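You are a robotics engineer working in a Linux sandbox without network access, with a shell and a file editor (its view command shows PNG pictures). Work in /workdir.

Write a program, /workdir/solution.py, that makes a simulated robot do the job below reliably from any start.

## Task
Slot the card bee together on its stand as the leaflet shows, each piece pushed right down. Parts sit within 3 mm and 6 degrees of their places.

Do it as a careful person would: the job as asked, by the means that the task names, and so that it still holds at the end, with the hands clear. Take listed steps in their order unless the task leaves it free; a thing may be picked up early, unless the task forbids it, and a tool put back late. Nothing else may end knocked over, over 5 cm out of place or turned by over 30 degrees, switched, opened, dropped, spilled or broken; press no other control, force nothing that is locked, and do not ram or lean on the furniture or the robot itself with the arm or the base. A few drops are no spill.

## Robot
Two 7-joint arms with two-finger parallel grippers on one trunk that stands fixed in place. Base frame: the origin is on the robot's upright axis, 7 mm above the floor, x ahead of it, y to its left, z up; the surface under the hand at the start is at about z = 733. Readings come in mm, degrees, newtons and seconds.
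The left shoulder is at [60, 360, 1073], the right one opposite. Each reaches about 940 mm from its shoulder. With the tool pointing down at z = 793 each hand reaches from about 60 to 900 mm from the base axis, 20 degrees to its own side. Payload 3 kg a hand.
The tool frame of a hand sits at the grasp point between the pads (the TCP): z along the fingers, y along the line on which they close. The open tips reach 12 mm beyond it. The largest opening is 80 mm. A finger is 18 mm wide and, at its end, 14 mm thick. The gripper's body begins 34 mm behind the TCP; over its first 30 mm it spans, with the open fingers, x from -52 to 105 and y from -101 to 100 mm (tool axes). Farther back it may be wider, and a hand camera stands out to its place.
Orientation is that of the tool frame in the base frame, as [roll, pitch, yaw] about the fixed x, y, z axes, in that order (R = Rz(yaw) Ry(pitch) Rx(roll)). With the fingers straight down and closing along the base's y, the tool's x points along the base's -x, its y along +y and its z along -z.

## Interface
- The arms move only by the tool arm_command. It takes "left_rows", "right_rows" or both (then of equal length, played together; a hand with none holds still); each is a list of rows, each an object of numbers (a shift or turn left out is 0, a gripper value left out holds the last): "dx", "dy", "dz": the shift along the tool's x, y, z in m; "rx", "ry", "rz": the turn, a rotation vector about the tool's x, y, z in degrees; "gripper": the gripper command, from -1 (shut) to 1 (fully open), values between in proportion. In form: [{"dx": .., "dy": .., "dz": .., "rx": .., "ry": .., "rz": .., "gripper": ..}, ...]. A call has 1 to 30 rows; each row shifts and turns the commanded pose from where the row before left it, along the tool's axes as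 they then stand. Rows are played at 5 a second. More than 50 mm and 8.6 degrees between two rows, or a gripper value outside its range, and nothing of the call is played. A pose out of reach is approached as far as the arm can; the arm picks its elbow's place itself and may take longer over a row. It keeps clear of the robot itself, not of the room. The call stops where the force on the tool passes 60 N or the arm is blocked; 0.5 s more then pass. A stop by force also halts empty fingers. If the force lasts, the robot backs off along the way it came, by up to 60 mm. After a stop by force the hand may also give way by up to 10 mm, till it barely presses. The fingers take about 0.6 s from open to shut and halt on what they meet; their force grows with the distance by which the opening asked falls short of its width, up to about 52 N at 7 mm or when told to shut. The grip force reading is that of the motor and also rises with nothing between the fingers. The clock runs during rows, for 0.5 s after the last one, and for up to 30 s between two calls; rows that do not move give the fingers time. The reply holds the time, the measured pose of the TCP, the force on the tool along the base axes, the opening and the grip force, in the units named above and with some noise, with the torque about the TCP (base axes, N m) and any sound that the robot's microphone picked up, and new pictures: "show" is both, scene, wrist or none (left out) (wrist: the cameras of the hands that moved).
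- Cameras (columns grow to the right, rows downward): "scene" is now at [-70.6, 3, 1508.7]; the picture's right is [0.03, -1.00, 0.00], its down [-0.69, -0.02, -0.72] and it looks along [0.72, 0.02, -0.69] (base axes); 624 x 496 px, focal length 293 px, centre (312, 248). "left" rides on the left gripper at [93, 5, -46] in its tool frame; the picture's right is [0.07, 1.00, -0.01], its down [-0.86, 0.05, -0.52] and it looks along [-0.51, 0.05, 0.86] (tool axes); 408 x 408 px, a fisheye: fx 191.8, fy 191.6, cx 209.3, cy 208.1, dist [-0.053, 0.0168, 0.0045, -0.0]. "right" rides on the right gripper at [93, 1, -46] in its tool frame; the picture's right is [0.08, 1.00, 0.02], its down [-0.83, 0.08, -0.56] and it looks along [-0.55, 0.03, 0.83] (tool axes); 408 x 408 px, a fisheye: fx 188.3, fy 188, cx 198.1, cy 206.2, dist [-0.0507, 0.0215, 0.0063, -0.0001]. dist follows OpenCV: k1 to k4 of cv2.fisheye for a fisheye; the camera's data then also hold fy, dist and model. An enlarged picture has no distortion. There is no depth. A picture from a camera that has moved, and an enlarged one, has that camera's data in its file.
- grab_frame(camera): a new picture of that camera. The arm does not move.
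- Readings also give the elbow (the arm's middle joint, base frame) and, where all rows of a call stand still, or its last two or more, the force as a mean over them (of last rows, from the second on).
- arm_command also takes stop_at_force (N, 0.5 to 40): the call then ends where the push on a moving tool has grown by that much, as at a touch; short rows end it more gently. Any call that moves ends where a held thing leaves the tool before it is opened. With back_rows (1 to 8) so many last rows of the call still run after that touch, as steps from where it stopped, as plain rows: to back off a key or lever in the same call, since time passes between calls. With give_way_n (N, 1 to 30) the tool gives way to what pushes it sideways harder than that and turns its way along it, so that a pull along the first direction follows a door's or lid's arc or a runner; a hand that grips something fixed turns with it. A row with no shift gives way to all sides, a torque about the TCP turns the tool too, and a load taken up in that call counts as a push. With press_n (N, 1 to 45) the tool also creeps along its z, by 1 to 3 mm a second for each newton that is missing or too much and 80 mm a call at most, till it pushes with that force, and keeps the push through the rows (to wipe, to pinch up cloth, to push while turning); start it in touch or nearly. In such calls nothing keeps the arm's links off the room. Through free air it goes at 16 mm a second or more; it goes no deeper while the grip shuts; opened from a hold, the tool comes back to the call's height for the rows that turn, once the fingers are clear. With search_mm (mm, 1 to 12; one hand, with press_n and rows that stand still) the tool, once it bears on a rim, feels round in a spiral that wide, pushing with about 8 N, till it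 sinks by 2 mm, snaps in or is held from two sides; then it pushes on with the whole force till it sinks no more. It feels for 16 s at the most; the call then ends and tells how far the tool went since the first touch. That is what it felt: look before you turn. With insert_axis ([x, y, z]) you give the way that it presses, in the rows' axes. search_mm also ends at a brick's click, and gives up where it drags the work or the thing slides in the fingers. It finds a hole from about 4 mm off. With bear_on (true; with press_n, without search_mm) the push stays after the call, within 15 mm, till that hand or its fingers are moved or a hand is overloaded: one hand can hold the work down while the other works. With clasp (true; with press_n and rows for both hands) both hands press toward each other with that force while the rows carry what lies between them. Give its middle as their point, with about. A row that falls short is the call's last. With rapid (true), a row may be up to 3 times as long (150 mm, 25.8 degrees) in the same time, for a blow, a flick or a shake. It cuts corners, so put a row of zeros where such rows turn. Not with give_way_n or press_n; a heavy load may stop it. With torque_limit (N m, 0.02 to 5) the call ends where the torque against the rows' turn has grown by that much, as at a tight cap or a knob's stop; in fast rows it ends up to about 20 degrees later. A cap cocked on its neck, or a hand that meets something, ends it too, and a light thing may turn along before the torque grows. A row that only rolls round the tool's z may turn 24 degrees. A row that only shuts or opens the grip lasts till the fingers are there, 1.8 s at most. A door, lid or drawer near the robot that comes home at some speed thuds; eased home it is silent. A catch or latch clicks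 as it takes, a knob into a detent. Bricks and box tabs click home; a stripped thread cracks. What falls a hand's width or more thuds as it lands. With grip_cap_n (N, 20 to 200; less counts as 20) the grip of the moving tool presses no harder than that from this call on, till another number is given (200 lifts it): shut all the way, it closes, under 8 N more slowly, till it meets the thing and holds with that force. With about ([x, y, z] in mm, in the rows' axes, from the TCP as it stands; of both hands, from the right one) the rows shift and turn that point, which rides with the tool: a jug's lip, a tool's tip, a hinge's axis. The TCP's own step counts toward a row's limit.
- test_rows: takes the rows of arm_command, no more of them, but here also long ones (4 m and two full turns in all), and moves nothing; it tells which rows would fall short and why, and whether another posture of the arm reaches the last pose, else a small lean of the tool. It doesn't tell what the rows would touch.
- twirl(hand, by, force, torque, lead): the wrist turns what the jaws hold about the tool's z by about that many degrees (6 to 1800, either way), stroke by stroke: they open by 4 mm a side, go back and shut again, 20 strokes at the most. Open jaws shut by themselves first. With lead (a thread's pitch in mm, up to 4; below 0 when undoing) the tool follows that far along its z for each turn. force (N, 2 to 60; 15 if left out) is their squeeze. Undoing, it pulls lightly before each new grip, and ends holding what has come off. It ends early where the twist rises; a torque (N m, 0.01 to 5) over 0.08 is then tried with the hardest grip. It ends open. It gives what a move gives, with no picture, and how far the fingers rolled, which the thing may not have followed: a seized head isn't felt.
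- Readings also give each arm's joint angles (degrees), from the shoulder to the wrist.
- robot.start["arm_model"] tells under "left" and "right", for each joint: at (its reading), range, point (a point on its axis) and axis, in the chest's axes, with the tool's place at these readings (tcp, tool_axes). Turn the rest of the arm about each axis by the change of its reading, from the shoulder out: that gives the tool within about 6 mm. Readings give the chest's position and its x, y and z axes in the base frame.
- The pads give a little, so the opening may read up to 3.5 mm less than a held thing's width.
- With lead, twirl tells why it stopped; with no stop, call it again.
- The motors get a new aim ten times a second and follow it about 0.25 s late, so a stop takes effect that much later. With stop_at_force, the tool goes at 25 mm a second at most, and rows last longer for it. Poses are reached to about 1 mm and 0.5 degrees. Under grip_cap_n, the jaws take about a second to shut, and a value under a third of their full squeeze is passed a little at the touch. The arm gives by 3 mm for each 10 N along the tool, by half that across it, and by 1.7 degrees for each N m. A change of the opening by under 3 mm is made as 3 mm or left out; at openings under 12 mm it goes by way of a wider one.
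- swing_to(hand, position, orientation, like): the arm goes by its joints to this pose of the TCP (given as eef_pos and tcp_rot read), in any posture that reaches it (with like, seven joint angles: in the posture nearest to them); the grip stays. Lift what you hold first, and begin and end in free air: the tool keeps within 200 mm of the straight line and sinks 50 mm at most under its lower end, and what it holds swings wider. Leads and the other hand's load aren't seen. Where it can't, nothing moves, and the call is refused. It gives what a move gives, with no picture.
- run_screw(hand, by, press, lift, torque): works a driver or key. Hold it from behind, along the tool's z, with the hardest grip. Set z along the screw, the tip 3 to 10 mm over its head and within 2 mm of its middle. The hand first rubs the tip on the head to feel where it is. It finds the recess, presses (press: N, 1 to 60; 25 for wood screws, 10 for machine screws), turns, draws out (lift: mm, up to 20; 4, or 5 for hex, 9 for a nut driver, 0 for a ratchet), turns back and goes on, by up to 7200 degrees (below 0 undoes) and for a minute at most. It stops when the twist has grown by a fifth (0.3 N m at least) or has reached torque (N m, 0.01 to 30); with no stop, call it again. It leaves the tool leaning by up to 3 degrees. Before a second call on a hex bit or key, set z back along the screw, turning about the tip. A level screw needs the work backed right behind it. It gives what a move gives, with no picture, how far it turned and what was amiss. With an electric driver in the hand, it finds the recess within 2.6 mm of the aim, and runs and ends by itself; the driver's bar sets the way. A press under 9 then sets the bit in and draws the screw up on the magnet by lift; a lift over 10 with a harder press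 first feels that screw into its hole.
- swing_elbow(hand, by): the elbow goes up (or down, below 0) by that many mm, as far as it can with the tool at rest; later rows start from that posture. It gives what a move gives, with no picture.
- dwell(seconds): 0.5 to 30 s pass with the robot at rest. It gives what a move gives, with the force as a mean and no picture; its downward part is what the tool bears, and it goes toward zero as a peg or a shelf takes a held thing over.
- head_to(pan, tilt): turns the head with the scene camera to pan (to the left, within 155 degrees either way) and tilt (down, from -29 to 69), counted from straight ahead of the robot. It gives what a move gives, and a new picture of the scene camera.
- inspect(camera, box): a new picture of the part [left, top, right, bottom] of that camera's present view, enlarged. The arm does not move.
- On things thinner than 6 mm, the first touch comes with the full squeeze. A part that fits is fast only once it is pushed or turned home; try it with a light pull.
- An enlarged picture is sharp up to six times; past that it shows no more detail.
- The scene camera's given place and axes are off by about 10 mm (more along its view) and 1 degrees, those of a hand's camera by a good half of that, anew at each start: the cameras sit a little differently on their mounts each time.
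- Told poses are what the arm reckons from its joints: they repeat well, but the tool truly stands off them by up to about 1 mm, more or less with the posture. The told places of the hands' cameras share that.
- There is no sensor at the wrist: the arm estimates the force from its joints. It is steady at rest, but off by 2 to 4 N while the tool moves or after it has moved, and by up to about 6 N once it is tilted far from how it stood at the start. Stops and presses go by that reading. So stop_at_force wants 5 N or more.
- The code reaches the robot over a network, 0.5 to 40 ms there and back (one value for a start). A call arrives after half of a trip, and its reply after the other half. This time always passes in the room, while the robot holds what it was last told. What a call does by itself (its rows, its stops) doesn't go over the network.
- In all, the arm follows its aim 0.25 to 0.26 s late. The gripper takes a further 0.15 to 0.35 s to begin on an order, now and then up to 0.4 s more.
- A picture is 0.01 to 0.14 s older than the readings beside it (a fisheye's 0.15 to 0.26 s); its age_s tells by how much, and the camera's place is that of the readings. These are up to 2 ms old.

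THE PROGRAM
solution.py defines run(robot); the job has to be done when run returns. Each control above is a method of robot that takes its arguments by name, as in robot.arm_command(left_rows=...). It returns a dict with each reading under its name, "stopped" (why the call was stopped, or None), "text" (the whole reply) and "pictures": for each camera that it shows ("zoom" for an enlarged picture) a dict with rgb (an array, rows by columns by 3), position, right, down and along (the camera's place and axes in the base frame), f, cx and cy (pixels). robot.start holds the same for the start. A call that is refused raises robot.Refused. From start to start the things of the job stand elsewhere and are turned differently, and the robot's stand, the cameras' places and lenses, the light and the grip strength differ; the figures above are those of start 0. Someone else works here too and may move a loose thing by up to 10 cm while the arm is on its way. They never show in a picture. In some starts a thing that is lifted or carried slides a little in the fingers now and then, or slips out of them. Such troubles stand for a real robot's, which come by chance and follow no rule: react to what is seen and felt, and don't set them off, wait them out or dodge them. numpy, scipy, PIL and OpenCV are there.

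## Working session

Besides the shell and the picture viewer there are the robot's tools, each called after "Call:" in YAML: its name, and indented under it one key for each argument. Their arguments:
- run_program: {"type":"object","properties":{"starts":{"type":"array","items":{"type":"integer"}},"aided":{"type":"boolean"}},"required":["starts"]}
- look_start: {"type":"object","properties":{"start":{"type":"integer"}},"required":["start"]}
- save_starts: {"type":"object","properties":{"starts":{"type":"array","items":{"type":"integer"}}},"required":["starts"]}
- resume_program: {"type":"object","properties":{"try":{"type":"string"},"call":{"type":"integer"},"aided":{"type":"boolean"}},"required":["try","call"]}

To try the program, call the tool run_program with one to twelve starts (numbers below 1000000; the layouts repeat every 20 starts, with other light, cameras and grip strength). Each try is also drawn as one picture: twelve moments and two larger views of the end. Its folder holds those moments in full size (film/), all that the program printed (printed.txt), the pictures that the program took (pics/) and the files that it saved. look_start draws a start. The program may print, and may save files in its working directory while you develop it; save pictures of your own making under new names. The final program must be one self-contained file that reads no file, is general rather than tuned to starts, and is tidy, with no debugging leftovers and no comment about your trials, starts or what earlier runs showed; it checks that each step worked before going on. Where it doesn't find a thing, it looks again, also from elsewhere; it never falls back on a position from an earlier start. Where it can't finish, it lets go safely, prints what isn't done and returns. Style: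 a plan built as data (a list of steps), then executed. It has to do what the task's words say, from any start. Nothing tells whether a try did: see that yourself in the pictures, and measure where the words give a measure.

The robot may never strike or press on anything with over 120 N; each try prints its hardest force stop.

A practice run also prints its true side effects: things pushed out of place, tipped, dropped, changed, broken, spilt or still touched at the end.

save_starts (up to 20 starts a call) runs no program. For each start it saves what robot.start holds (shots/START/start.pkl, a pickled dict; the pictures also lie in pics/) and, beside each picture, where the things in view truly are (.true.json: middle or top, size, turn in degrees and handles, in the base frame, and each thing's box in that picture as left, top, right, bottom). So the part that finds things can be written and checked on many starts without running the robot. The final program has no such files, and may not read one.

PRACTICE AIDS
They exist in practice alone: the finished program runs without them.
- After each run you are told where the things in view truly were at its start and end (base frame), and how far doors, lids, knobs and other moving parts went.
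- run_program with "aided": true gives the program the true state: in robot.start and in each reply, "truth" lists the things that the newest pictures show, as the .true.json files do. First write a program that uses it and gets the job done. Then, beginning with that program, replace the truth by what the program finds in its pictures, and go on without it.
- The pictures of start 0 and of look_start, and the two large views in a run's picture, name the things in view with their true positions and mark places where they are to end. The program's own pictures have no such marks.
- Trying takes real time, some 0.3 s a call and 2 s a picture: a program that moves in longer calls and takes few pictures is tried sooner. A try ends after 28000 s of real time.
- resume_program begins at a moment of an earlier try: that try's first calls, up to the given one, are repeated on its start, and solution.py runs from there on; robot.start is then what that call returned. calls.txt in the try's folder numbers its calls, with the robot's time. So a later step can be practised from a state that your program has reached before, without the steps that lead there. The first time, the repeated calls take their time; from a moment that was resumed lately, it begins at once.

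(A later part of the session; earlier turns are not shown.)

```bash
cd /workdir; cat src/b_vision.py
```

```text
# ---------------------------------------------------------------------------- what is where

class Frame:
    """A pose that rides on another frame, or stands in the base frame."""

    def __init__(self, parent=None, local=None):
        self.parent = parent
        self.local = np.eye(4) if local is None else local

    @property
    def pose(self):
        return self.local if self.parent is None else self.parent.pose @ self.local

    @property
    def place(self):
        return self.pose[:3, 3]

    def put(self, pose, parent):
        self.parent = parent
        self.local = pose if parent is None else np.linalg.inv(parent.pose) @ pose

    def rides_on(self, frame):
        return self is frame or (self.parent is not None and self.parent.rides_on(frame))


class Size:
    """The factor by which things are larger than their shapes."""

    value = 1.0


class Part(Frame):
    """A thing in the room."""

    def __init__(self, shape, size=Size, parent=None, local=None):
        super().__init__(parent, local)
        self.shape, self.size = shape, size

    def outside(self, points):
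        return moved(self.pose, np.multiply(points, self.size.value))

    def inside(self, points):
        return moved(np.linalg.inv(self.pose), points) / self.size.value

    def distance(self, points):
        return self.shape.distance(self.inside(points)) * self.size.value

    def hit(self, eye, points):
        return self.shape.hit(self.inside(eye), self.inside(points))

    @property
    def middle(self):
        return self.outside(self.shape.middle)

    @property
    def skin(self):
        return self.outside(self.shape.skin)

    @property
    def upper_normal(self):
        """The normal of a card's upper face."""
        normal = self.pose[:3, 1]
        return normal if normal[2] >= 0 else -normal


# ---------------------------------------------------------------------------- pictures

# Each colour, in brighter and dimmer light, as logarithms measured against the table: red to green,
# green to blue, brightness; then how widely each of the three varies.
PALETTE = {
    TABLE: [((0.00, 0.00, -0.10), (0.019, 0.032, 0.30))],
    WOOD: [((0.31, 0.25, -0.40), (0.065, 0.13, 0.32)), ((0.29, 0.27, -0.90), (0.08, 0.13, 0.35))],
    GREEN: [((-0.45, 0.50, -0.75), (0.20, 0.16, 0.48))],
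    YELLOW: [((0.29, 1.30, -0.35), (0.08, 0.45, 0.38)), ((0.32, 0.92, -1.20), (0.08, 0.26, 0.40))],
    BLACK: [((0.10, -0.08, -1.08), (0.05, 0.06, 0.18)), ((0.11, -0.03, -1.55), (0.06, 0.08, 0.33)),
            ((0.17, 0.09, -1.95), (0.08, 0.15, 0.30))],
    RED: [((1.05, 0.12, -1.40), (0.26, 0.34, 0.45))],
    WHITE: [((0.06, -0.09, 0.30), (0.04, 0.05, 0.20)), ((0.08, -0.055, -0.05), (0.038, 0.048, 0.28)),
            ((0.06, -0.045, -0.55), (0.04, 0.05, 0.20))],
    RIM: [((0.14, 0.02, -0.60), (0.06, 0.08, 0.55))],
}


def sample(image, pixels):
    """The image's values at these places (last axis: column, row); zero outside it."""
    flat = np.float32(pixels).reshape(-1, 2)
    padded = np.resize(flat, (len(flat) // 1024 + 1, 1024, 2))
    values = cv2.remap(image, padded, None, cv2.INTER_LINEAR)
    return values.reshape((-1,) + image.shape[2:])[:len(flat)].reshape(pixels.shape[:-1] + image.shape[2:])


def pixels_of(lens, local):
    """Where points, given in a camera's axes, show in its picture."""
    if lens.get("model") == "fisheye":
        angle = np.arctan2(norm(local[..., :2]), local[..., 2])
        flat = unit(local[..., :2]) * (angle * np.polyval([*lens["dist"][::-1], 1], angle ** 2))[..., None]
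    else:
        flat = local[..., :2] / np.maximum(local[..., 2:], 1.0)
    return flat * (lens["f"], lens.get("fy", lens["f"])) + (lens["cx"], lens["cy"])


def camera_pose(picture):
    pose = shift(*picture["position"])
    pose[:3, :3] = Rotation.from_matrix(np.c_[picture["right"], picture["down"], picture["along"]]).as_matrix()
    return pose


class Camera:
    """What is learnt about one camera: how it sits on its mount, and how the table looks to it."""

    tint_range = (0.2, 0.25, 0.7)

    def __init__(self):
        self.mount = Frame()
        self.table_tint = np.array([-0.06, 0.12, 5.0])


class View:
    """One picture, with the hands as they stood; `stance` is the error of the arm that held the camera."""

    def __init__(self, picture, camera, hands, things, table_points):
        self.lens, self.camera, self.hands, self.stance = picture, camera, hands, Frame()
        self.told = camera_pose(picture)
        self.image = cv2.GaussianBlur(np.float32(picture["rgb"]), (0, 0), 0.7) + 8
        self.extent = np.array(self.image.shape[1::-1])
        self.colours = self.classify(table_points[self.shows(table_points, things + hands)])

    @property
    def pose(self):
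        return self.stance.local @ self.told @ self.camera.mount.local

    @property
    def eye(self):
        return self.pose[:3, 3]

    def pixels(self, points):
        return pixels_of(self.lens, moved(np.linalg.inv(self.pose), points))

    def frames(self, pixels):
        return ((pixels > 3) & (pixels < self.extent - 4)).all(axis=-1)

    def shows(self, points, things):
        """Which of the points are in the picture and behind none of the things."""
        seen = self.frames(self.pixels(points))
        for thing in things:
            seen[seen] = thing.hit(self.eye, points[seen]) == 1
        return seen

    def classify(self, bare_points):
        """For each colour, a map of how likely each pixel has it; the bare table sets the balance."""
        red, green, blue = cv2.split(np.log(self.image))
        tints = cv2.merge([red - green, green - blue, green])
        bare = sample(tints, self.pixels(bare_points))
        bare = bare[(np.abs(bare - self.camera.table_tint) < self.camera.tint_range).all(axis=1)]
        if len(bare) > 15:
            crowding = (np.abs(bare[:, None, :2] - bare[::len(bare) // 200 + 1, :2]) < 0.02).all(axis=2).sum(axis=1)
            self.camera.table_tint = np.median(bare[crowding >= np.median(crowding)], axis=0)
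        tints -= np.float32(self.camera.table_tint)
        odds = np.array([sum((1 + (((tints - mean) / spread) ** 2).sum(axis=-1) / 6) ** -4.5 / spread.prod()
                             for mean, spread in np.float32(shades)) for shades in PALETTE.values()])
        chances = odds / (odds[:RIM].sum(axis=0) + 1e-4)
        chances[RIM] = odds[RIM] / (odds[[RIM, WOOD, GREEN, YELLOW, RED]].sum(axis=0) + 0.2 * odds[TABLE] + 1e-4)
        return np.float16(chances)

    def colour_at(self, colours, pixels):
        """How well the pixels suit the colours that are expected there, with the benefit of the doubt."""
        cells = np.clip(np.rint(pixels).astype(int), 0, self.extent - 1)
        return np.sqrt(self.colours[colours, cells[..., 1], cells[..., 0]], dtype=np.float32)


# ---------------------------------------------------------------------------- fitting outlines

# Edge points of a part in one view: the pixels by which each moves across its edge per mm of each
# base axis, and the offsets and strengths of the picture's edges nearby.
Matches = namedtuple("Matches", "part view points gains offsets strengths")


def match_edges(part, view, things, reach):
    """Looks for the picture's edges within `reach` mm of the part's visible edges."""
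    edges, axes = part.shape.edges, part.pose[:3, :3]
    points, normals = part.outside(edges.points), edges.normals @ axes.T
    keep = (unit(view.eye - points) * normals).sum(axis=1) > 0.2
    keep[keep] = view.shows(points[keep] + 0.3 * normals[keep], things)
    points, normals, colours = points[keep], normals[keep], edges.colours[keep]
    inward = edges.inward[keep] @ axes.T
    pixels = view.pixels(points)
    slopes = (view.pixels(points[:, None] + 0.01 * np.eye(3)) - pixels[:, None]) / 0.01
    along = unit(np.einsum("nij,ni->nj", slopes, np.cross(normals, inward)))
    across = along[:, ::-1] * (1, -1)
    across *= -np.sign(np.einsum("nij,ni,nj->n", slopes, inward, across))[:, None]
    gains = np.einsum("nij,nj->ni", slopes, across)

    half = int(np.clip(reach * norm(gains).max(initial=0), 5, 70)) + 3
    steps = np.arange(-half, half + 1.0)
    lines = pixels[:, None] + steps[:, None] * across[:, None]
    profile = sum(sample(view.image, lines + side * along[:, None]) for side in (-1.5, 0, 1.5)) / 3
    contrast = norm(profile[:, 2:] - profile[:, :-2]) * view.frames(lines[:, 1:-1])
    before, peak, after = contrast[:, :-2], contrast[:, 1:-1], contrast[:, 2:]
    strengths = ((peak > before) & (peak >= after)) * peak ** 2 / (peak ** 2 + (3 + 0.05 * norm(profile[:, 2:-2])) ** 2)
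    offsets = steps[2:-2] + np.clip((after - before) / (2 * (2 * peak - before - after) + 1e-9), -0.5, 0.5)
    own = view.colour_at(colours[:, None], lines)
    strengths *= 0.15 + 0.85 * own[:, :-4] * (1 - 0.5 * own[:, 4:])
    best = np.argsort(-strengths, axis=1)[:, :5]
    return Matches(part, view, points, gains,
                   np.take_along_axis(offsets, best, 1), np.take_along_axis(strengths, best, 1))


def leverage(found, frame):
    """How far the matched points move across their edges for each shift and turn of the frame."""
    if isinstance(frame, Size):
        return (found.gains * (found.points - found.part.place)).sum(1, keepdims=True) * (found.part.size is frame)
    sign, pose = float(found.part.rides_on(frame)), frame.pose
    if frame is found.view.camera.mount:
        sign, pose = -1.0, found.view.pose
    elif frame is found.view.stance:
        sign = -1.0
    arms = np.radians(np.cross(found.points - pose[:3, 3], found.gains))
    return sign * np.hstack([found.gains @ pose[:3, :3], arms @ pose[:3, :3]])


def best_change(levers, offsets, strengths, done, starts):
    """The change, in units of its spread, that lays most model edges on picture edges."""
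    levers, offsets, strengths = np.float32(levers), np.float32(offsets), np.float32(strengths)

    def weigh(changes, blur):
        misses = offsets - (np.float32(changes) @ levers.T)[..., None]
        weights = strengths * np.exp(-np.minimum(0.5 * (misses / blur) ** 2, 20))
        total = weights.sum(axis=-1) + 0.1
        merit = 0.3 * np.log(total).sum(axis=-1) - 0.5 * ((changes + done) ** 2).sum(axis=-1)
        return merit, 1 - 0.1 / total, (weights * misses).sum(axis=-1) / total

    def best_first(changes, blur):
        return changes[np.argsort(-batchwise(lambda some: weigh(some, blur)[0], changes, 50))]

    changes = starts
    widest = max(1.5, np.abs(offsets).max(initial=0) / 4)
    for blur, keep in ((8.0, 24), (4.0, 20), (2.5, 14), (1.5, 8), (0.8, 4)):
        if blur > widest:
            continue
        changes = best_first(changes, blur)[:keep]
        for _ in range(4):
            _, trust, pull = weigh(changes, blur)
            stiffness = 0.3 / blur ** 2 * (levers.T * trust[:, None]) @ levers + np.eye(len(done))
            force = 0.3 / blur ** 2 * pull @ levers - changes - done
            changes = changes + np.linalg.solve(stiffness, force[..., None])[..., 0]
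    return best_first(changes, 0.8)[0]


def fit(sights, free, things, reach, tries=200):
    """Moves the free frames, each within its spreads, till the parts' edges lie on those of the views."""
    free = {frame: np.atleast_1d(spread).astype(float) for frame, spread in free.items()}
    spreads = np.concatenate(list(free.values()))
    used = spreads > 0
    done = np.zeros(used.sum())
    for starts, span in ((tries, reach), (1, 1.0)):
        found = [match_edges(part, view, things + view.hands, span) for part, view in sights]
        levers = np.vstack([np.hstack([leverage(one, frame) for frame in free]) for one in found]) * spreads
        guesses = np.random.default_rng(0).normal(size=(starts, len(done))) * np.linspace(0, 1.2, starts)[:, None]
        change = np.zeros(len(spreads))
        change[used] = best_change(levers[:, used], np.vstack([one.offsets for one in found]),
                                   np.vstack([one.strengths for one in found]), done, guesses)
        done += change[used]
        for frame, step in zip(free, np.split(change * spreads, np.cumsum([len(s) for s in free.values()]))):
            if isinstance(frame, Size):
                frame.value *= 1 + step[0]
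            else:
                frame.local = frame.local @ poses_from(step)


def agreement(part, views, things):
    """The share of the part's visible edges that the views bear out; less where hardly any are visible."""
    found = [match_edges(part, view, things + view.hands, 0) for view in views]
    borne = np.concatenate([((np.abs(one.offsets) < np.maximum(1.3, 0.4 * norm(one.gains))[:, None])
                             * np.minimum(one.strengths / 0.3, 1)).max(axis=1) for one in found])
    return borne.sum() / max(len(borne) + 5, 50 * (len(views) - 1))


def colour_share(part, views, things):
    """The share of the part's visible faces that has the right colour in the views."""
    faces = part.shape.faces
    points, normals = part.outside(faces.points), faces.normals @ part.pose[:3, :3].T
    right, total = 3.75, 5.0
    for view in views:
        weights = (unit(view.eye - points) * normals).sum(axis=1) - 0.25
        seen = weights > 0
        seen[seen] = view.shows(points[seen] + 0.3 * normals[seen], things + view.hands)
        right += weights[seen] @ (view.colour_at(faces.colours[seen], view.pixels(points[seen])) > 0.2)
        total += weights[seen].sum()
    return right / total


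# ---------------------------------------------------------------------------- searching by colour

class Evidence:
    """What a view says for and against a part's colours at each pixel, given the other things."""

    CELL = 3

    def __init__(self, view, part, others):
        self.view = view
        lens, size, own = view.lens, view.extent // self.CELL, np.unique(part.shape.faces.colours)
        chances = np.array([cv2.resize(one, size, interpolation=cv2.INTER_AREA) for one in np.float32(view.colours)])
        columns, rows = np.meshgrid(*((np.arange(count) + 0.5) * self.CELL - 0.5 for count in size))
        rays = unit(np.dstack([columns - lens["cx"], rows - lens["cy"], np.full(rows.shape, lens["f"])]))
        ends = moved(view.pose, 3000 * rays.reshape(-1, 3))
        self.depth, explained = np.full(rows.shape, 3000.0), np.zeros(chances.shape, bool)
        for thing in others + view.hands:
            depth = 3000 * thing.hit(view.eye, ends).reshape(rows.shape)
            self.depth = np.minimum(self.depth, depth)
            explained[np.unique(thing.shape.faces.colours)] |= depth < 3000
        votes = np.minimum(chances - 0.35, ~explained)
        any_own = votes[own].max(axis=0)
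        self.maps = np.array([*(votes + any_own) / 2, any_own, -(chances * ~explained)[own].sum(axis=0)])

    def read(self, colours, points):
        """What speaks for these colours at points given in the camera's axes, and which of the points show."""
        pixels = pixels_of(self.view.lens, points)
        inside = self.view.frames(pixels)
        columns, rows = np.moveaxis(np.int32(pixels * inside[..., None] / self.CELL), -1, 0)
        seen = inside & (norm(points) < self.depth[rows, columns] + 3)
        return self.maps[colours, rows, columns] * seen, seen

    def score(self, probes, poses, strictness):
        """For each pose, how much of the part shows in the right colour, less what shows in a wrong one."""
        local = np.float32(np.linalg.inv(self.view.pose) @ poses)
        points = swept(local, np.float32(probes.points))
        facing = np.abs((np.float32(probes.normals) @ local[:, :3, :3].transpose(0, 2, 1) * unit(points)).sum(axis=-1))
        votes = self.read(probes.colours, points)[0]
        return (np.minimum(votes, strictness * votes) * facing).mean(axis=1)


def traces_in(evidence, grid):
    """For each point of a grid, how well the views agree on the part's colours there."""
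    votes, seen = zip(*(one.read(OWN, moved(np.linalg.inv(one.view.pose), grid)) for one in evidence))
    return np.maximum(np.sum(votes, axis=0) / (np.sum(seen, axis=0) + 1), 0) ** 2


def probes_of(part):
    probes = part.shape.probes()
    order = np.random.default_rng(0).permutation(len(probes.points))
    return chosen(probes._replace(points=probes.points * part.size.value), order)


def ranked(poses, probes, evidence, strictness=1):
    """The poses, those first that suit the colours best; of very many, only the better ones."""
    def best_first(poses, count):
        few = chosen(probes, slice(count))
        scores = batchwise(lambda some: sum(one.score(few, some, strictness) for one in evidence), poses, 500)
        return poses[np.argsort(-scores)]

    return best_first(poses if len(poses) < 2500 else best_first(poses, 60)[:len(poses) // 12], 400)


def apart(poses, traits, gap, keep):
    """The first few poses whose traits, a set of points for each, lie at least `gap` apart."""
    kept = []
    while len(poses) and len(kept) < keep:
        kept.append(poses[0])
        far = norm(traits - traits[0]).mean(axis=1) > gap
        poses, traits = poses[far], traits[far]
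    return np.array(kept)


def search(part, evidence, guesses, spread, count=3):
    """The poses near the guesses, best first and apart from each other, that suit the colours best."""
    random, probes, centre = np.random.default_rng(0), probes_of(part), shift(*part.shape.middle * part.size.value)

    def best(poses, gap, keep):
        poses = ranked(poses, probes, evidence)
        return apart(poses, swept(poses, probes.points[:12]), gap, keep)

    poses = best(guesses, 12, 6 * count)
    for share in np.geomspace(1.2, 0.15, 9):
        steps = poses_from(random.normal(size=(60, 6)) * np.multiply(spread, share) * (np.arange(60) > 0)[:, None])
        poses = (poses[:, None] @ centre @ steps @ np.linalg.inv(centre)).reshape(-1, 4, 4)
        poses = best(poses, 5 + 5 * share, max(count, round(5 * count * share)))
    return poses[:count]


def shortlist(card, evidence, guesses, count):
    """Guesses in different planes at which a card lies wholly within its colours, which may go on beyond it."""
    probes = probes_of(card)
    poses = ranked(guesses, chosen(probes, probes.colours != FOREIGN), evidence, 7)
    planes = 30 * poses[:, :3, 1, None] * poses[:, None, :3, 1]
    return apart(poses, np.hstack([swept(poses, [card.shape.middle]), planes]), 4.5, count)
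```

```bash
cd /workdir; cat src/d_scene.py
```

```text
# ---------------------------------------------------------------------------- keeping track of the work

ON_TABLE = np.array([1, 1, 0, 0, 0, 0.5])
IN_PLANE = np.array([1, 0, 1, 0, 1.5, 0])
ANYHOW = np.array([1, 1, 1, 2.5, 2.5, 2.5])
PLAY = np.array([0.4, 0.4, 0.4, 1.0, 1.0, 2.0])
ARM_ERROR = np.array([0.7, 0.7, 0.7, 0, 0, 0])
MOUNT_ERROR = np.array([4, 4, 6, 0.4, 0.4, 0.4])
SEEN, SURE = 0.5, 0.7
PAD_GIVE = 0.9


def table_poses(xs, ys, headings):
    x, y, heading = np.array(list(itertools.product(xs, ys, headings)), float).T
    return poses_from(np.c_[x, y, np.zeros((len(x), 3)), heading])


def scatter(pose, ranges, count):
    """Poses spread evenly round a pose, by up to so much along and about its axes."""
    return pose @ poses_from(np.random.default_rng(1).uniform(-1, 1, (count, 6)) * ranges)


def fares(spots, toll):
    """The cost of going straight from each spot to each other one; `toll` prices each mm by its place."""
    return 20 + norm(spots[:, None] - spots) * toll(np.linspace(spots[:, None], spots[None], 16)).mean(axis=0)


class Workshop:
    """The robot's cameras and its picture of where everything is."""

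    def __init__(self, robot):
        self.robot = robot
        self.arm, self.helper = self.arms = Arm(robot, "left"), Arm(robot, "right")
        self.cameras = {owner: Camera() for owner in (*self.arms, None)}
        self.scene_lens = robot.start["pictures"]["scene"]
        self.size = Size()
        self.table = Frame(local=shift(z=738))
        self.slab = Part(SLAB, parent=self.table)
        self.rack, self.stand = (Part(shape, self.size, self.table) for shape in (RACK, STAND))
        self.pieces = [Part(shape, self.size, self.rack) for shape, *_ in STOCK]
        self.things, self.searched = [], []
        self.rack_home = None
        self.swerves = itertools.cycle((0, 25, -25, 12, -12))
        self.variety = np.random.default_rng(0)

    def with_things(self, parts):
        return self.things + [part for part in parts if part not in self.things]

    def others(self, part):
        return [thing for thing in self.things if not thing.rides_on(part)]

    def riders(self, part):
        return [thing for thing in self.things if thing.rides_on(part)]

    @property
    def held(self):
        return next((piece for piece in self.pieces if piece.parent is self.arm.tool), None)

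    @property
    def bay(self):
        """The working arm's free place on the table: the left corner, or for the right arm the middle."""
        along = -150 if self.arm.side > 0 else self.slab.inside((400, 100, 0))[1]
        return self.slab.outside((140 if self.arm.side > 0 else 90, along, 0))

    # -- looking

    def look(self, arm, target, radius):
        """An enlarged picture of what lies within `radius` of the target; without an arm, from the head."""
        if arm and arm.swaying:
            arm.play([{}])
        lens = arm.lens if arm else self.scene_lens
        pose = (arm.tool.pose @ arm.camera_in_tool if arm else camera_pose(lens)) @ self.cameras[arm].mount.local
        local = moved(np.linalg.inv(pose), target)
        extent = np.array(lens["rgb"].shape[1::-1])
        half = extent * np.clip(lens["f"] * np.arctan(radius / norm(local)) / extent[1], 1 / 12, 0.3)
        centre = np.clip(pixels_of(lens, local), half, extent - half)
        box = np.rint(np.r_[centre - half, centre + half]).astype(int).tolist()
        picture = self.robot.inspect(camera=arm.name if arm else "scene", box=box)["pictures"]["zoom"]
        hands = [part for one in self.arms for part in one.parts if one is not arm or part.shape is FINGER]
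        return View(picture, self.cameras[arm], hands, self.things, self.table_spots())

    def table_spots(self):
        spots = (self.table.pose @ table_poses(range(250, 850, 10), range(-600, 800, 10), [0]))[:, :3, 3]
        return spots[self.inland(spots) > 10]

    def travel(self, arm, pose):
        """Takes a hand to a pose, over the top of everything."""
        height = max(self.table.place[2] + 235, min(arm.tool.place[2], pose[2, 3]))
        up, over = (shift(z=max(0, height - end[2, 3])) @ end for end in (arm.tool.pose, pose))
        if arm.move(up, over):
            arm.straighten(over)
        if norm(arm.tool.place - over[:3, 3]) > 25:
            raise Trouble(f"the {arm.name} arm did not get to its aim")
        arm.go(over, pose)

    def park(self, arm):
        """Takes a hand out of the way; one that may hold something stays over the table."""
        laden = arm is self.arm and arm.opening < 60
        pose = pointing_down(self.bay + 235 * UP if laden else (500, 620 * arm.side, 1000), 180)
        if np.abs(step_between(arm.tool.pose, pose)).max() > 10:
            self.travel(arm, pose)

    def park_both(self):
        self.park(self.helper)
        self.park(self.arm)

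    def touch_down(self, arm, pose):
        """Lowers the finger tips gently through a pose; returns how far above it they met something, or None."""
        arm.go(pose @ shift(z=-30), shift(z=10) @ pose, pace=15)
        untouched = arm.move(shift(z=-9) @ pose, pace=0.8, stop_at_force=6)
        return None if untouched else arm.tool.place[2] - pose[2, 3]

    def lookout(self, arm, target, heading, distance, slope=1.4, lean=0):
        """The tool pose from which the hand's camera looks down on the target from `heading`."""
        eye = target + distance * unit(towards(heading) + slope * UP)
        return pointing_down(eye, heading) @ turn("y", lean) @ shift(*-arm.camera_in_tool[:3, 3])

    def look_from(self, arm, target, heading, distance, radius):
        self.travel(arm, self.lookout(arm, target, heading, distance))
        return self.look(arm, target, radius)

    def look_round(self, target, radius):
        """Views of a place from the head, and from two sides by the nearer hand."""
        arm = self.helper if self.held else min(self.arms, key=lambda arm: arm.distance_to(target))
        headings = [heading for heading in range(60, 301, 10) if arm.reaches(self.lookout(arm, target, heading, 320))]
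        views, middle = [self.look(None, target, radius)], 180 + next(self.swerves)
        for wish in (middle + 40 * arm.side, middle - 40 * arm.side)[:len(headings)]:
            views.append(self.look_from(arm, target, min(headings, key=lambda one: abs(one - wish)), 320, radius))
        self.park(arm)
        return views

    # -- fitting

    def fit(self, parts, views, free, reach, tries=200):
        fit(list(itertools.product(parts, views)), free, self.with_things(parts), reach, tries)

    def belief(self, part, views):
        """From 0 to 1: how well the views bear out the part's edges and colours, and if it can rest so."""
        things = self.with_things([part])
        belief = agreement(part, views, things) * min(1.0, colour_share(part, views, things) / 0.75)
        if part in self.pieces and part.parent is self.table and (part.shape is not BODY or part.pose[2, 2] < 0.9):
            gap = self.clearance(part.skin, [np.eye(4)], self.others(part) + [self.slab])[0]
            middle_plane = part.outside(part.shape.skin * (1, 0, 1))
            shared = sum((thing.distance(middle_plane) < 0).mean() for thing in self.others(part))
            belief *= np.interp(gap, (-7, -2.5, 4, 10), (0.3, 1, 1, 0.7)) * np.interp(shared, (0.3, 0.6), (1, 0.4))
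        return belief

    def try_poses(self, part, views, poses, spread, tries=400):
        """Fits the part from each pose and keeps the best result; returns the belief in it."""
        results = []
        for pose in poses:
            part.put(pose, part.parent)
            self.fit([part], views, {part: np.multiply(spread, 0.6)}, 1.5 * max(spread[:3]), tries)
            results.append((self.belief(part, views), part.local))
        belief, part.local = max(results, key=lambda result: result[0])
        return belief

    def evidence_for(self, part, views):
        return [Evidence(view, part, self.others(part) + [self.slab] * (part in self.pieces)) for view in views]

    def find(self, part, views, guesses, spread, count=3):
        """Leaves the part where it is or puts it near a guess, as the views bear out best; returns the belief in it."""
        poses = search(part, self.evidence_for(part, views), guesses, spread, count)
        return self.try_poses(part, views, [part.pose, *poses], spread)

    def find_turn(self, piece, views, spread):
        """Tries a disc every way round in its plane, since only its slots and its flat tell."""
        angles = range(0, 360, 15) if piece.shape in (LARGE_DISC, YELLOW_DISC, SMALL_DISC) else (0, -12, 12)
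        self.try_poses(piece, views, [piece.pose @ turn("y", angle) for angle in angles], spread + (0, 0, 0, 0, 5, 0), 40)
        return self.try_poses(piece, views, [piece.pose], spread)

    # -- the first survey

    def sight_pads(self, arm):
        """Learns how a hand's camera sits from its pictures of the finger pads."""
        mount, sights, results = self.cameras[arm].mount, [], []
        for opening, aims in ((12, [0]), (80, [-45, 45])):
            arm.grip(opening)
            arm.play([{}])
            pads = [Part(PAD, local=finger.pose) for finger in arm.parts[:2]]
            for aim in moved(arm.tool.pose, [(4, y, 0) for y in aims]):
                view = self.look(arm, aim, 27)
                view.hands = pads
                sights += [(pad, view) for pad in pads if norm(pad.middle - aim) < 27]
        for guess in itertools.product((-5, 5), range(-14, 15, 4), (-14, 0, 14)):
            mount.local = shift(*guess)
            for share in (0.7, 0.3):
                fit(sights, {mount: share * MOUNT_ERROR}, [], 12 * share, 100)
            results.append((np.mean([agreement(pad, [view], []) for pad, view in sights]), mount.local))
        merit, mount.local = max(results, key=lambda result: result[0])
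        DEBUG('pads', arm.name, step_between(np.eye(4), mount.local), sorted(round(r[0], 2) for r in results)[::-1][:24:3])
        if merit < 0.35:
            raise Trouble(f"the {arm.name} hand's camera does not make out its fingers")
        return sights

    def spot_rack_and_stand(self):
        """Finds both roughly, in one wide picture of the table."""
        view = self.look(None, moved(self.table.pose, (620, -40, 0)), 480)
        for part, headings in ((self.rack, range(-140, -39, 10)), (self.stand, range(-170, 0, 20))):
            guesses = self.table.pose @ table_poses(range(420, 880, 15), range(-520, 520, 15), headings)
            part.put(search(part, self.evidence_for(part, [view]), guesses, 10 * ON_TABLE, 1)[0], self.table)
            if colour_share(part, [view], self.things) < 0.4:
                raise Trouble(f"the {part.shape.name} was not found")
            self.things.append(part)
        if self.stand.pose[1, 0] > 0:  # the stand is the same from both ends; the tail goes right, as in the leaflet
            self.stand.local = self.stand.local @ turn("z", 180)
        return view

    def measure_stand(self, views):
        """Fits the stand, and with it the table's height and the size of the kit."""
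        guesses = scatter(self.stand.pose, (50, 40, 16, 0, 0, 15), 20000)
        evidence = [Evidence(view, self.stand, []) for view in views]
        pose = search(self.stand, evidence, guesses, (4, 4, 4, 0, 0, 3), 1)[0]
        self.table.local = shift(z=pose[2, 3])
        self.stand.put(pose, self.table)
        for share in (1.0, 0.3):
            self.fit([self.stand], views, {self.stand: 3 * share * ON_TABLE, self.table: (0, 0, 4 * share, 0, 0, 0),
                                           self.size: 0.05 * share, **{view.stance: 2 * ARM_ERROR for view in views}},
                     12 * share, 2000)
        if self.belief(self.stand, views) < SEEN:
            raise Trouble("the stand was not found")

    def align_scene_camera(self, wide, views, spotted):
        """Learns how the scene camera sits from the rack and the stand, which the hands have measured."""
        mount = self.cameras[None].mount
        error = (self.rack.place + self.stand.place) / 2 - spotted
        mount.local = mount.local @ shift(*error @ wide.pose[:3, :3])
        self.fit([self.rack, self.stand], [wide], {mount: (6, 6, 25, 0, 0, 1.2)}, 30, 3000)
        self.fit([self.rack, self.stand], views, {mount: (10, 10, 10, 0.6, 0.6, 0.6)}, 10, 300)

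    def find_standing(self, piece, views):
        """Fits a piece that stands upright in or beside its holder; returns the belief in it."""
        shape, x, y, _, across = STOCK[self.pieces.index(piece)]
        foot = shape.skin[shape.skin[:, 2] < shape.low[2] + 1].mean(axis=0)
        holder = self.rack.pose @ shift(*np.multiply((x, y, 8), self.size.value)) @ turn("z", 90 * across)
        guesses = holder @ table_poses((-7, 7), (-13, -8, 0, 8, 13), (-9, 9)) @ shift(*-foot * self.size.value)
        self.try_poses(piece, views, guesses, (6, 4, 0.5, 1, 1, 8), 200)
        return self.try_poses(piece, views, [piece.pose], (2.5, 2.5, 0.5, 2, 1, 4))

    def find_table_edge(self, view, ends, inward, slides, turns=(0,)):
        """Slides the table's outline till the line between `ends` lies where the top first gives way."""
        steps = np.array([[*np.multiply(inward, slide), 0, 0, angle] for slide in slides for angle in turns])
        poses, line = self.slab.pose @ poses_from(steps), np.linspace(*ends, 40)

        def merits(poses):
            inner, outer = (swept(poses, line + np.multiply(inward, offset)) for offset in (3, -3))
            seen = view.shows(outer.reshape(-1, 3), self.things + view.hands).reshape(len(poses), -1)
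            inner, outer = view.pixels(inner), view.pixels(outer)
            change = norm(np.log((sample(view.image, inner) + 1) / (sample(view.image, outer) + 1)))
            return (np.minimum(change, 0.12) * seen * (view.colour_at(TABLE, inner) > 0.45)).sum(1) / (seen.sum(1) + 4)

        merit = batchwise(merits, poses, 500)
        plain = merit > 0.75 * merit.max()
        depth = steps[:, :3] @ inward
        self.slab.put(poses[np.argmax(merit * (depth > depth[plain].max() - 6))], self.table)

    def find_table(self, front_view, side_view):
        self.slab.local = np.eye(4)
        self.find_table_edge(front_view, ((0, -250, 0), (0, 250, 0)), (1, 0, 0), range(150, 480, 2),
                             np.arange(-15, 15, 0.25))
        self.find_table_edge(side_view, ((20, 0, 0), (600, 0, 0)), (0, -1, 0), range(-1000, -400, 2))

    def fit_all(self, sights, hand_views, height_spread):
        """Fits the things, their size and the cameras' mounts together."""
        for view in hand_views:
            view.stance.local = np.eye(4)
        fit(sights, {self.table: (0, 0, height_spread, 0, 0, 0), self.size: 0.01,
                     **{thing: (1, 1, 1, 1, 0.5, 1) if thing in self.pieces else ON_TABLE for thing in self.things},
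                     **{camera.mount: MOUNT_ERROR / 2 for camera in self.cameras.values()},
                     **{view.stance: ARM_ERROR for view in hand_views}}, self.things, 4, 1)

    def feel_table(self):
        """Measures the table's height by a light touch near the rack."""
        spots = self.table_spots()
        spots = spots[(self.inland(spots) > 50) & (self.off_work(spots) > 130) & (self.arm.distance_to(spots) > 350)]
        if len(spots):
            pose = pressing(spots[np.argmin(norm(spots - self.rack.outside((-80, -120, 0))))], 180, 0)
            self.travel(self.arm, pose @ shift(z=-100))
            height = self.touch_down(self.arm, pose)
            DEBUG('felt', height)
            if height is not None:
                self.table.local = shift(z=height + PAD_GIVE) @ self.table.local

    def survey(self):
        """Finds the table, the rack, the stand and the pieces, and learns how the cameras sit."""
        left, right = self.arms
        self.things, self.size.value, swerve = [], 1.0, next(self.swerves)
        self.cameras = {owner: Camera() for owner in self.cameras}
        self.slab.local = shift(390, 600)
        self.park_both()
        self.scene_lens = self.robot.head_to(pan=0, tilt=48)["pictures"]["scene"]
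        wide = self.spot_rack_and_stand()
        spotted = (self.rack.place + self.stand.place) / 2
        rack_aim, stand_aim = self.rack.place + 30 * UP, self.stand.place + 15 * UP
        scene_views = [self.look(None, rack_aim, 170), self.look(None, stand_aim, 100)]
        table_views = [self.look(None, moved(self.table.pose, aim), 260) for aim in ((320, 0, 0), (560, 720, 0))]
        pad_sights = self.sight_pads(left) + self.sight_pads(right)
        rack_views = [self.look_from(left, rack_aim, 145 + swerve / 2, 350, 210)]
        self.park(left)
        rack_views.append(self.look_from(right, rack_aim, 220 + swerve / 2, 350, 210))
        stand_views = [self.look_from(right, stand_aim, heading + swerve, 310, 115) for heading in (170, 255)]

        self.measure_stand(stand_views)
        self.find(self.rack, rack_views, scatter(self.rack.pose, (60, 60, 0, 0, 0, 60), 20000), 6 * ON_TABLE, 2)
        self.fit([self.rack], rack_views, {self.rack: 2 * ON_TABLE, self.size: 0.01,
                                           **{view.stance: 2 * ARM_ERROR for view in rack_views}}, 6, 500)
        self.align_scene_camera(wide, scene_views, spotted)
        rack_views.append(scene_views[0])
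        for piece in self.pieces:
            if self.find_standing(piece, rack_views) > SEEN:
                self.things.append(piece)
        stock = self.things[2:]
        hand_views = rack_views[:2] + stand_views
        sights = [*pad_sights, *itertools.product([self.rack, self.stand], hand_views + scene_views),
                  *itertools.product(stock, rack_views)]
        self.fit_all(sights, hand_views, 2)
        self.find_table(*table_views)
        self.feel_table()
        self.fit_all(sights, hand_views, 0)
        DEBUG('survey', [round(self.belief(t, rack_views), 2) for t in self.things], views=table_views, extra=[self.slab])
        sights = [(self.rack, view) for view in rack_views] + [(self.stand, view) for view in stand_views + scene_views[1:]]
        if min(self.belief(part, [view]) for part, view in sights) < 0.45:
            raise Trouble("the views of the rack and the stand do not agree")
        self.things = [thing for thing in self.things if thing not in stock or self.belief(thing, rack_views) > SEEN]
        self.rack_home = self.rack.local[:3, 3]
        for camera in self.cameras.values():
            camera.tint_range = (0.03, 0.06, 0.7)

    # -- finding things again

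    def lose(self, piece):
        piece.put(piece.pose, self.table)
        self.things.remove(piece)

    def refind(self, base):
        """Finds the rack or the stand again, and checks which pieces are still in place on it."""
        riders, radius = self.riders(base), norm(base.shape.high) + 35
        view = self.look(None, base.place + 30 * UP, radius + 110)
        self.fit(riders, [view], {base: 4 * ON_TABLE}, 12, 600)
        if self.belief(base, [view]) < SURE:
            self.find(base, [view], scatter(base.pose, (140, 140, 0, 0, 0, 60), 20000), 8 * ON_TABLE, 2)
        views = self.look_round(base.place + 40 * UP, radius)
        self.fit(riders, views, {base: 3 * ON_TABLE, **{view.stance: 2 * ARM_ERROR for view in views}}, 8, 600)
        pieces = [piece for piece in riders if piece is not base]
        poses = {piece: piece.pose for piece in pieces if piece.parent is base}
        self.fit([base], views, {base: 2 * ON_TABLE}, 6, 300)
        if self.belief(base, views) < SEEN:
            raise Trouble(f"the {base.shape.name} was not found again")
        for piece, pose in poses.items():
            piece.put(pose, base)
        if pieces:
            self.fit(pieces, views, {piece: PLAY for piece in pieces}, 2, 1)
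        for piece in pieces:
            if self.belief(piece, views) < SURE and self.riders(piece) == [piece]:
                self.fit([piece], views, {piece: 3 * PLAY}, 6, 400)
        DEBUG('refind', base.shape.name, base.place, [round(self.belief(t, views), 2) for t in riders], views=views)
        for piece in [piece for piece in pieces if self.belief(piece, views) < (0.4 if base is self.stand else 0.62)]:
            self.lose(piece)
        return views

    def whereabouts(self, piece, views):
        """The places within reach where a lost piece may be, the likeliest first."""
        grid = moved(self.table.pose, np.moveaxis(np.mgrid[200:900:8, -800:900:8, 3:160:8], 0, -1))
        traces = traces_in(self.evidence_for(piece, views), grid)
        odds = gaussian_filter(traces, (1.5, 1.5, 0.7)) - gaussian_filter(traces, (6, 6, 0.7))
        odds *= (self.inland(grid) > 0) & (np.minimum(*(arm.distance_to(grid) for arm in self.arms)) < REACH + 20)
        odds *= (grid[..., 2] < self.table.place[2] + 80) | (self.off_bee(grid) < 10)
        odds /= 1 + norm((grid - piece.middle)[..., :2]) / 300
        for place in self.searched:
            odds[norm(grid - place) < 50] /= 2
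        while odds.max() > 0:
            place = grid[np.unravel_index(np.argmax(odds), odds.shape)]
            DEBUG('odds', place, round(odds.max(), 3))
            yield place
            odds[norm(grid - place) < 70] = 0

    def pin_down(self, piece, views, place):
        """Fits a piece that is somewhere about a place, however it lies; returns the belief in it."""
        radius, evidence = piece.shape.radius, self.evidence_for(piece, views)
        grid = scatter(shift(*place), (radius, radius, 50, 0, 0, 0), 60000)[:, :3, 3]
        weights = traces_in(evidence, grid) ** 2 + 1e-12
        middles = [scatter(shift(*np.average(grid, 0, weights)), (span, span, 8, 0, 0, 0), 12000) for span in (6, radius / 2)]
        spun, turned = scatter(np.eye(4), (0, 0, 0, 0, 0, 180), 3000), scatter(np.eye(4), (0, 0, 0, 150, 150, 150), 18000)
        turns = np.vstack([turned[::2], spun @ turn("x", 90), spun @ turn("x", -90), turned[1::2]])
        anyhow = np.vstack([np.vstack(middles) @ turns, np.vstack(middles) @ turns[::-1]])
        sunk = scatter(shift(z=-40), (10, 10, 40, 0, 0, 0), 5000) @ scatter(piece.pose, (0, 0, 0, 12, 12, 12), 5000)
        guesses = np.vstack([sunk, anyhow @ shift(*-piece.shape.middle * self.size.value)])
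        if self.find(piece, views, guesses, 4 * ANYHOW, 5) < SURE:
            self.try_poses(piece, views, [piece.pose, *shortlist(piece, evidence, guesses, 30)], 6 * ANYHOW, 200)
        return self.find_turn(piece, views, 2 * ANYHOW)

    def lay_flat(self, piece):
        """Puts the model of a piece flat on the table."""
        level = about(piece.middle, turn_onto(piece.upper_normal, UP))
        piece.put(shift(z=self.table.place[2] + CARD / 2 - piece.middle[2]) @ level @ piece.pose, self.table)

    def seek(self, piece, views):
        """Looks for a lost piece: closely, where its colour shows in the views given and where it was last."""
        piece.put(piece.pose, self.table)
        last, below = piece.local, np.r_[piece.middle[:2], self.table.place[2] + 20]
        places = list(itertools.islice(self.whereabouts(piece, views), 3))
        if all(norm(place - below) > 50 for place in places):
            places.insert(1, below)
        for place in places:
            close = self.look_round(place, piece.shape.radius + 55)
            self.fit(self.things, close, {view.stance: 2 * ARM_ERROR for view in close}, 5)
            belief = max(self.pin_down(piece, close, place), self.belief(piece, close[-2:]))
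            DEBUG('seek', piece.shape.name, place, piece.middle, piece.upper_normal.round(2).tolist(), belief, views=close, extra=[piece])
            if belief > 0.6:
                piece.put(piece.pose, self.table if self.off_rack(piece.middle) > 0 else self.rack)
                if piece.skin[:, 2].max() < self.table.place[2] + 7.5:
                    self.lay_flat(piece)
                self.things.append(piece)
                return
            piece.local = last
            self.searched.append(place)

    def take_stock(self):
        """Finds everything again, since a mishap may have moved any of it."""
        self.park_both()
        if self.held:
            self.refind(self.stand)
            return
        self.arm.grip(80)
        self.park(self.arm)
        views = self.refind(self.stand) + self.refind(self.rack)
        for piece in self.pieces:
            if piece.parent is self.table and piece in self.things:
                self.lose(piece)
        lost = [piece for piece in self.pieces if piece not in self.things]
        if lost:
            views += [self.look(None, moved(self.table.pose, (560, y, 0)), 340) for y in (400, -250)]
            views.append(self.look(self.arm, moved(self.table.pose, (480, 580, 0)), 400))
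        for piece in lost:
            self.seek(piece, views)

    # -- room to move

    def clearance(self, points, poses, things, enough=12.0):
        """For each pose, the least distance from the things to the points when these are carried there."""
        least, points = np.full(len(poses), float(enough)), swept(poses, points)
        low, high = points.min(axis=(0, 1)), points.max(axis=(0, 1))
        for thing in things:
            if norm(np.clip(thing.middle, low, high) - thing.middle) > 1.2 * thing.shape.radius + enough:
                continue
            local = thing.inside(points)
            near = ((local > thing.shape.low - enough) & (local < thing.shape.high + enough)).all(axis=-1)
            np.minimum.at(least, np.nonzero(near)[0], thing.shape.distance(local[near]) * thing.size.value)
        return least

    def hand_clearance(self, poses, opening, things):
        first, second, palm = hand_parts(np.eye(4), opening)
        return np.minimum(self.clearance(np.vstack([first.skin, second.skin])[::2], poses, things),
                          self.clearance(palm.skin, poses, things + [self.slab], 16) - 4)

    def is_clear(self, poses, load, things, needed):
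        """At which of the tool poses the hand and the points of its load keep far enough from the things."""
        return ((self.clearance(load, poses, things) > needed)
                & (self.hand_clearance(poses, 2 * CARD, things) > np.maximum(needed - 1.5, 0)))

    def way_through(self, stops, load, things, toll, room):
        """The cheapest clear way from the first tool pose to the last by way of some others, or None.

        `load` holds points that go with the tool, `toll` prices the places that they pass, and
        `room` tells for each distance from the start how far they have to keep from the things."""
        stops = [stops[0], *filter(self.arm.reaches, stops[1:-1]), stops[-1]]

        def is_clear(poses):
            poses = np.array([self.arm.within_reach(pose) for pose in poses])
            return self.is_clear(poses, load, things, room(norm((poses - stops[0])[:, :3, 3])))

        turns = np.array([self.arm.wrist_turn(pose) for pose in stops])
        costs = fares(swept(stops, load).mean(axis=1), toll) + np.abs(turns[:, None] - turns) / 4
        costs[:, ~is_clear(stops)] = 0
        passed = set()
        for _ in range(120):
            before = dijkstra(costs, indices=0, return_predecessors=True)[1]
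            way = [len(stops) - 1]
            while way[0] > 0:
                way.insert(0, before[way[0]])
            if way[0] < 0:
                return None
            for first, last in itertools.pairwise(way):
                if (first, last) in passed or is_clear(self.arm.poses_between(stops[first], stops[last], 7, 4)).all():
                    passed.add((first, last))
                else:
                    costs[first, last] = 0
                    break
            else:
                return [stops[index] for index in way]
        return None

    def off_rack(self, points):
        """How far outside the rack's board the points lie, seen from above."""
        return outward(np.abs(self.rack.inside(points)[..., :2]) - BOARD.high[:2]) * self.size.value

    def off_bee(self, points):
        """How far outside the room taken by the stand and the bee the points lie, seen from above."""
        return outward(np.abs(self.stand.inside(points)[..., :2]) - (103, 45)) * self.size.value

    def off_work(self, points):
        return np.minimum(self.off_rack(points), self.off_bee(points))

    def inland(self, points):
        """How far inside the table's front and left edges the points lie."""
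        return (self.slab.inside(points)[..., :2] * (1, -1)).min(axis=-1)
```

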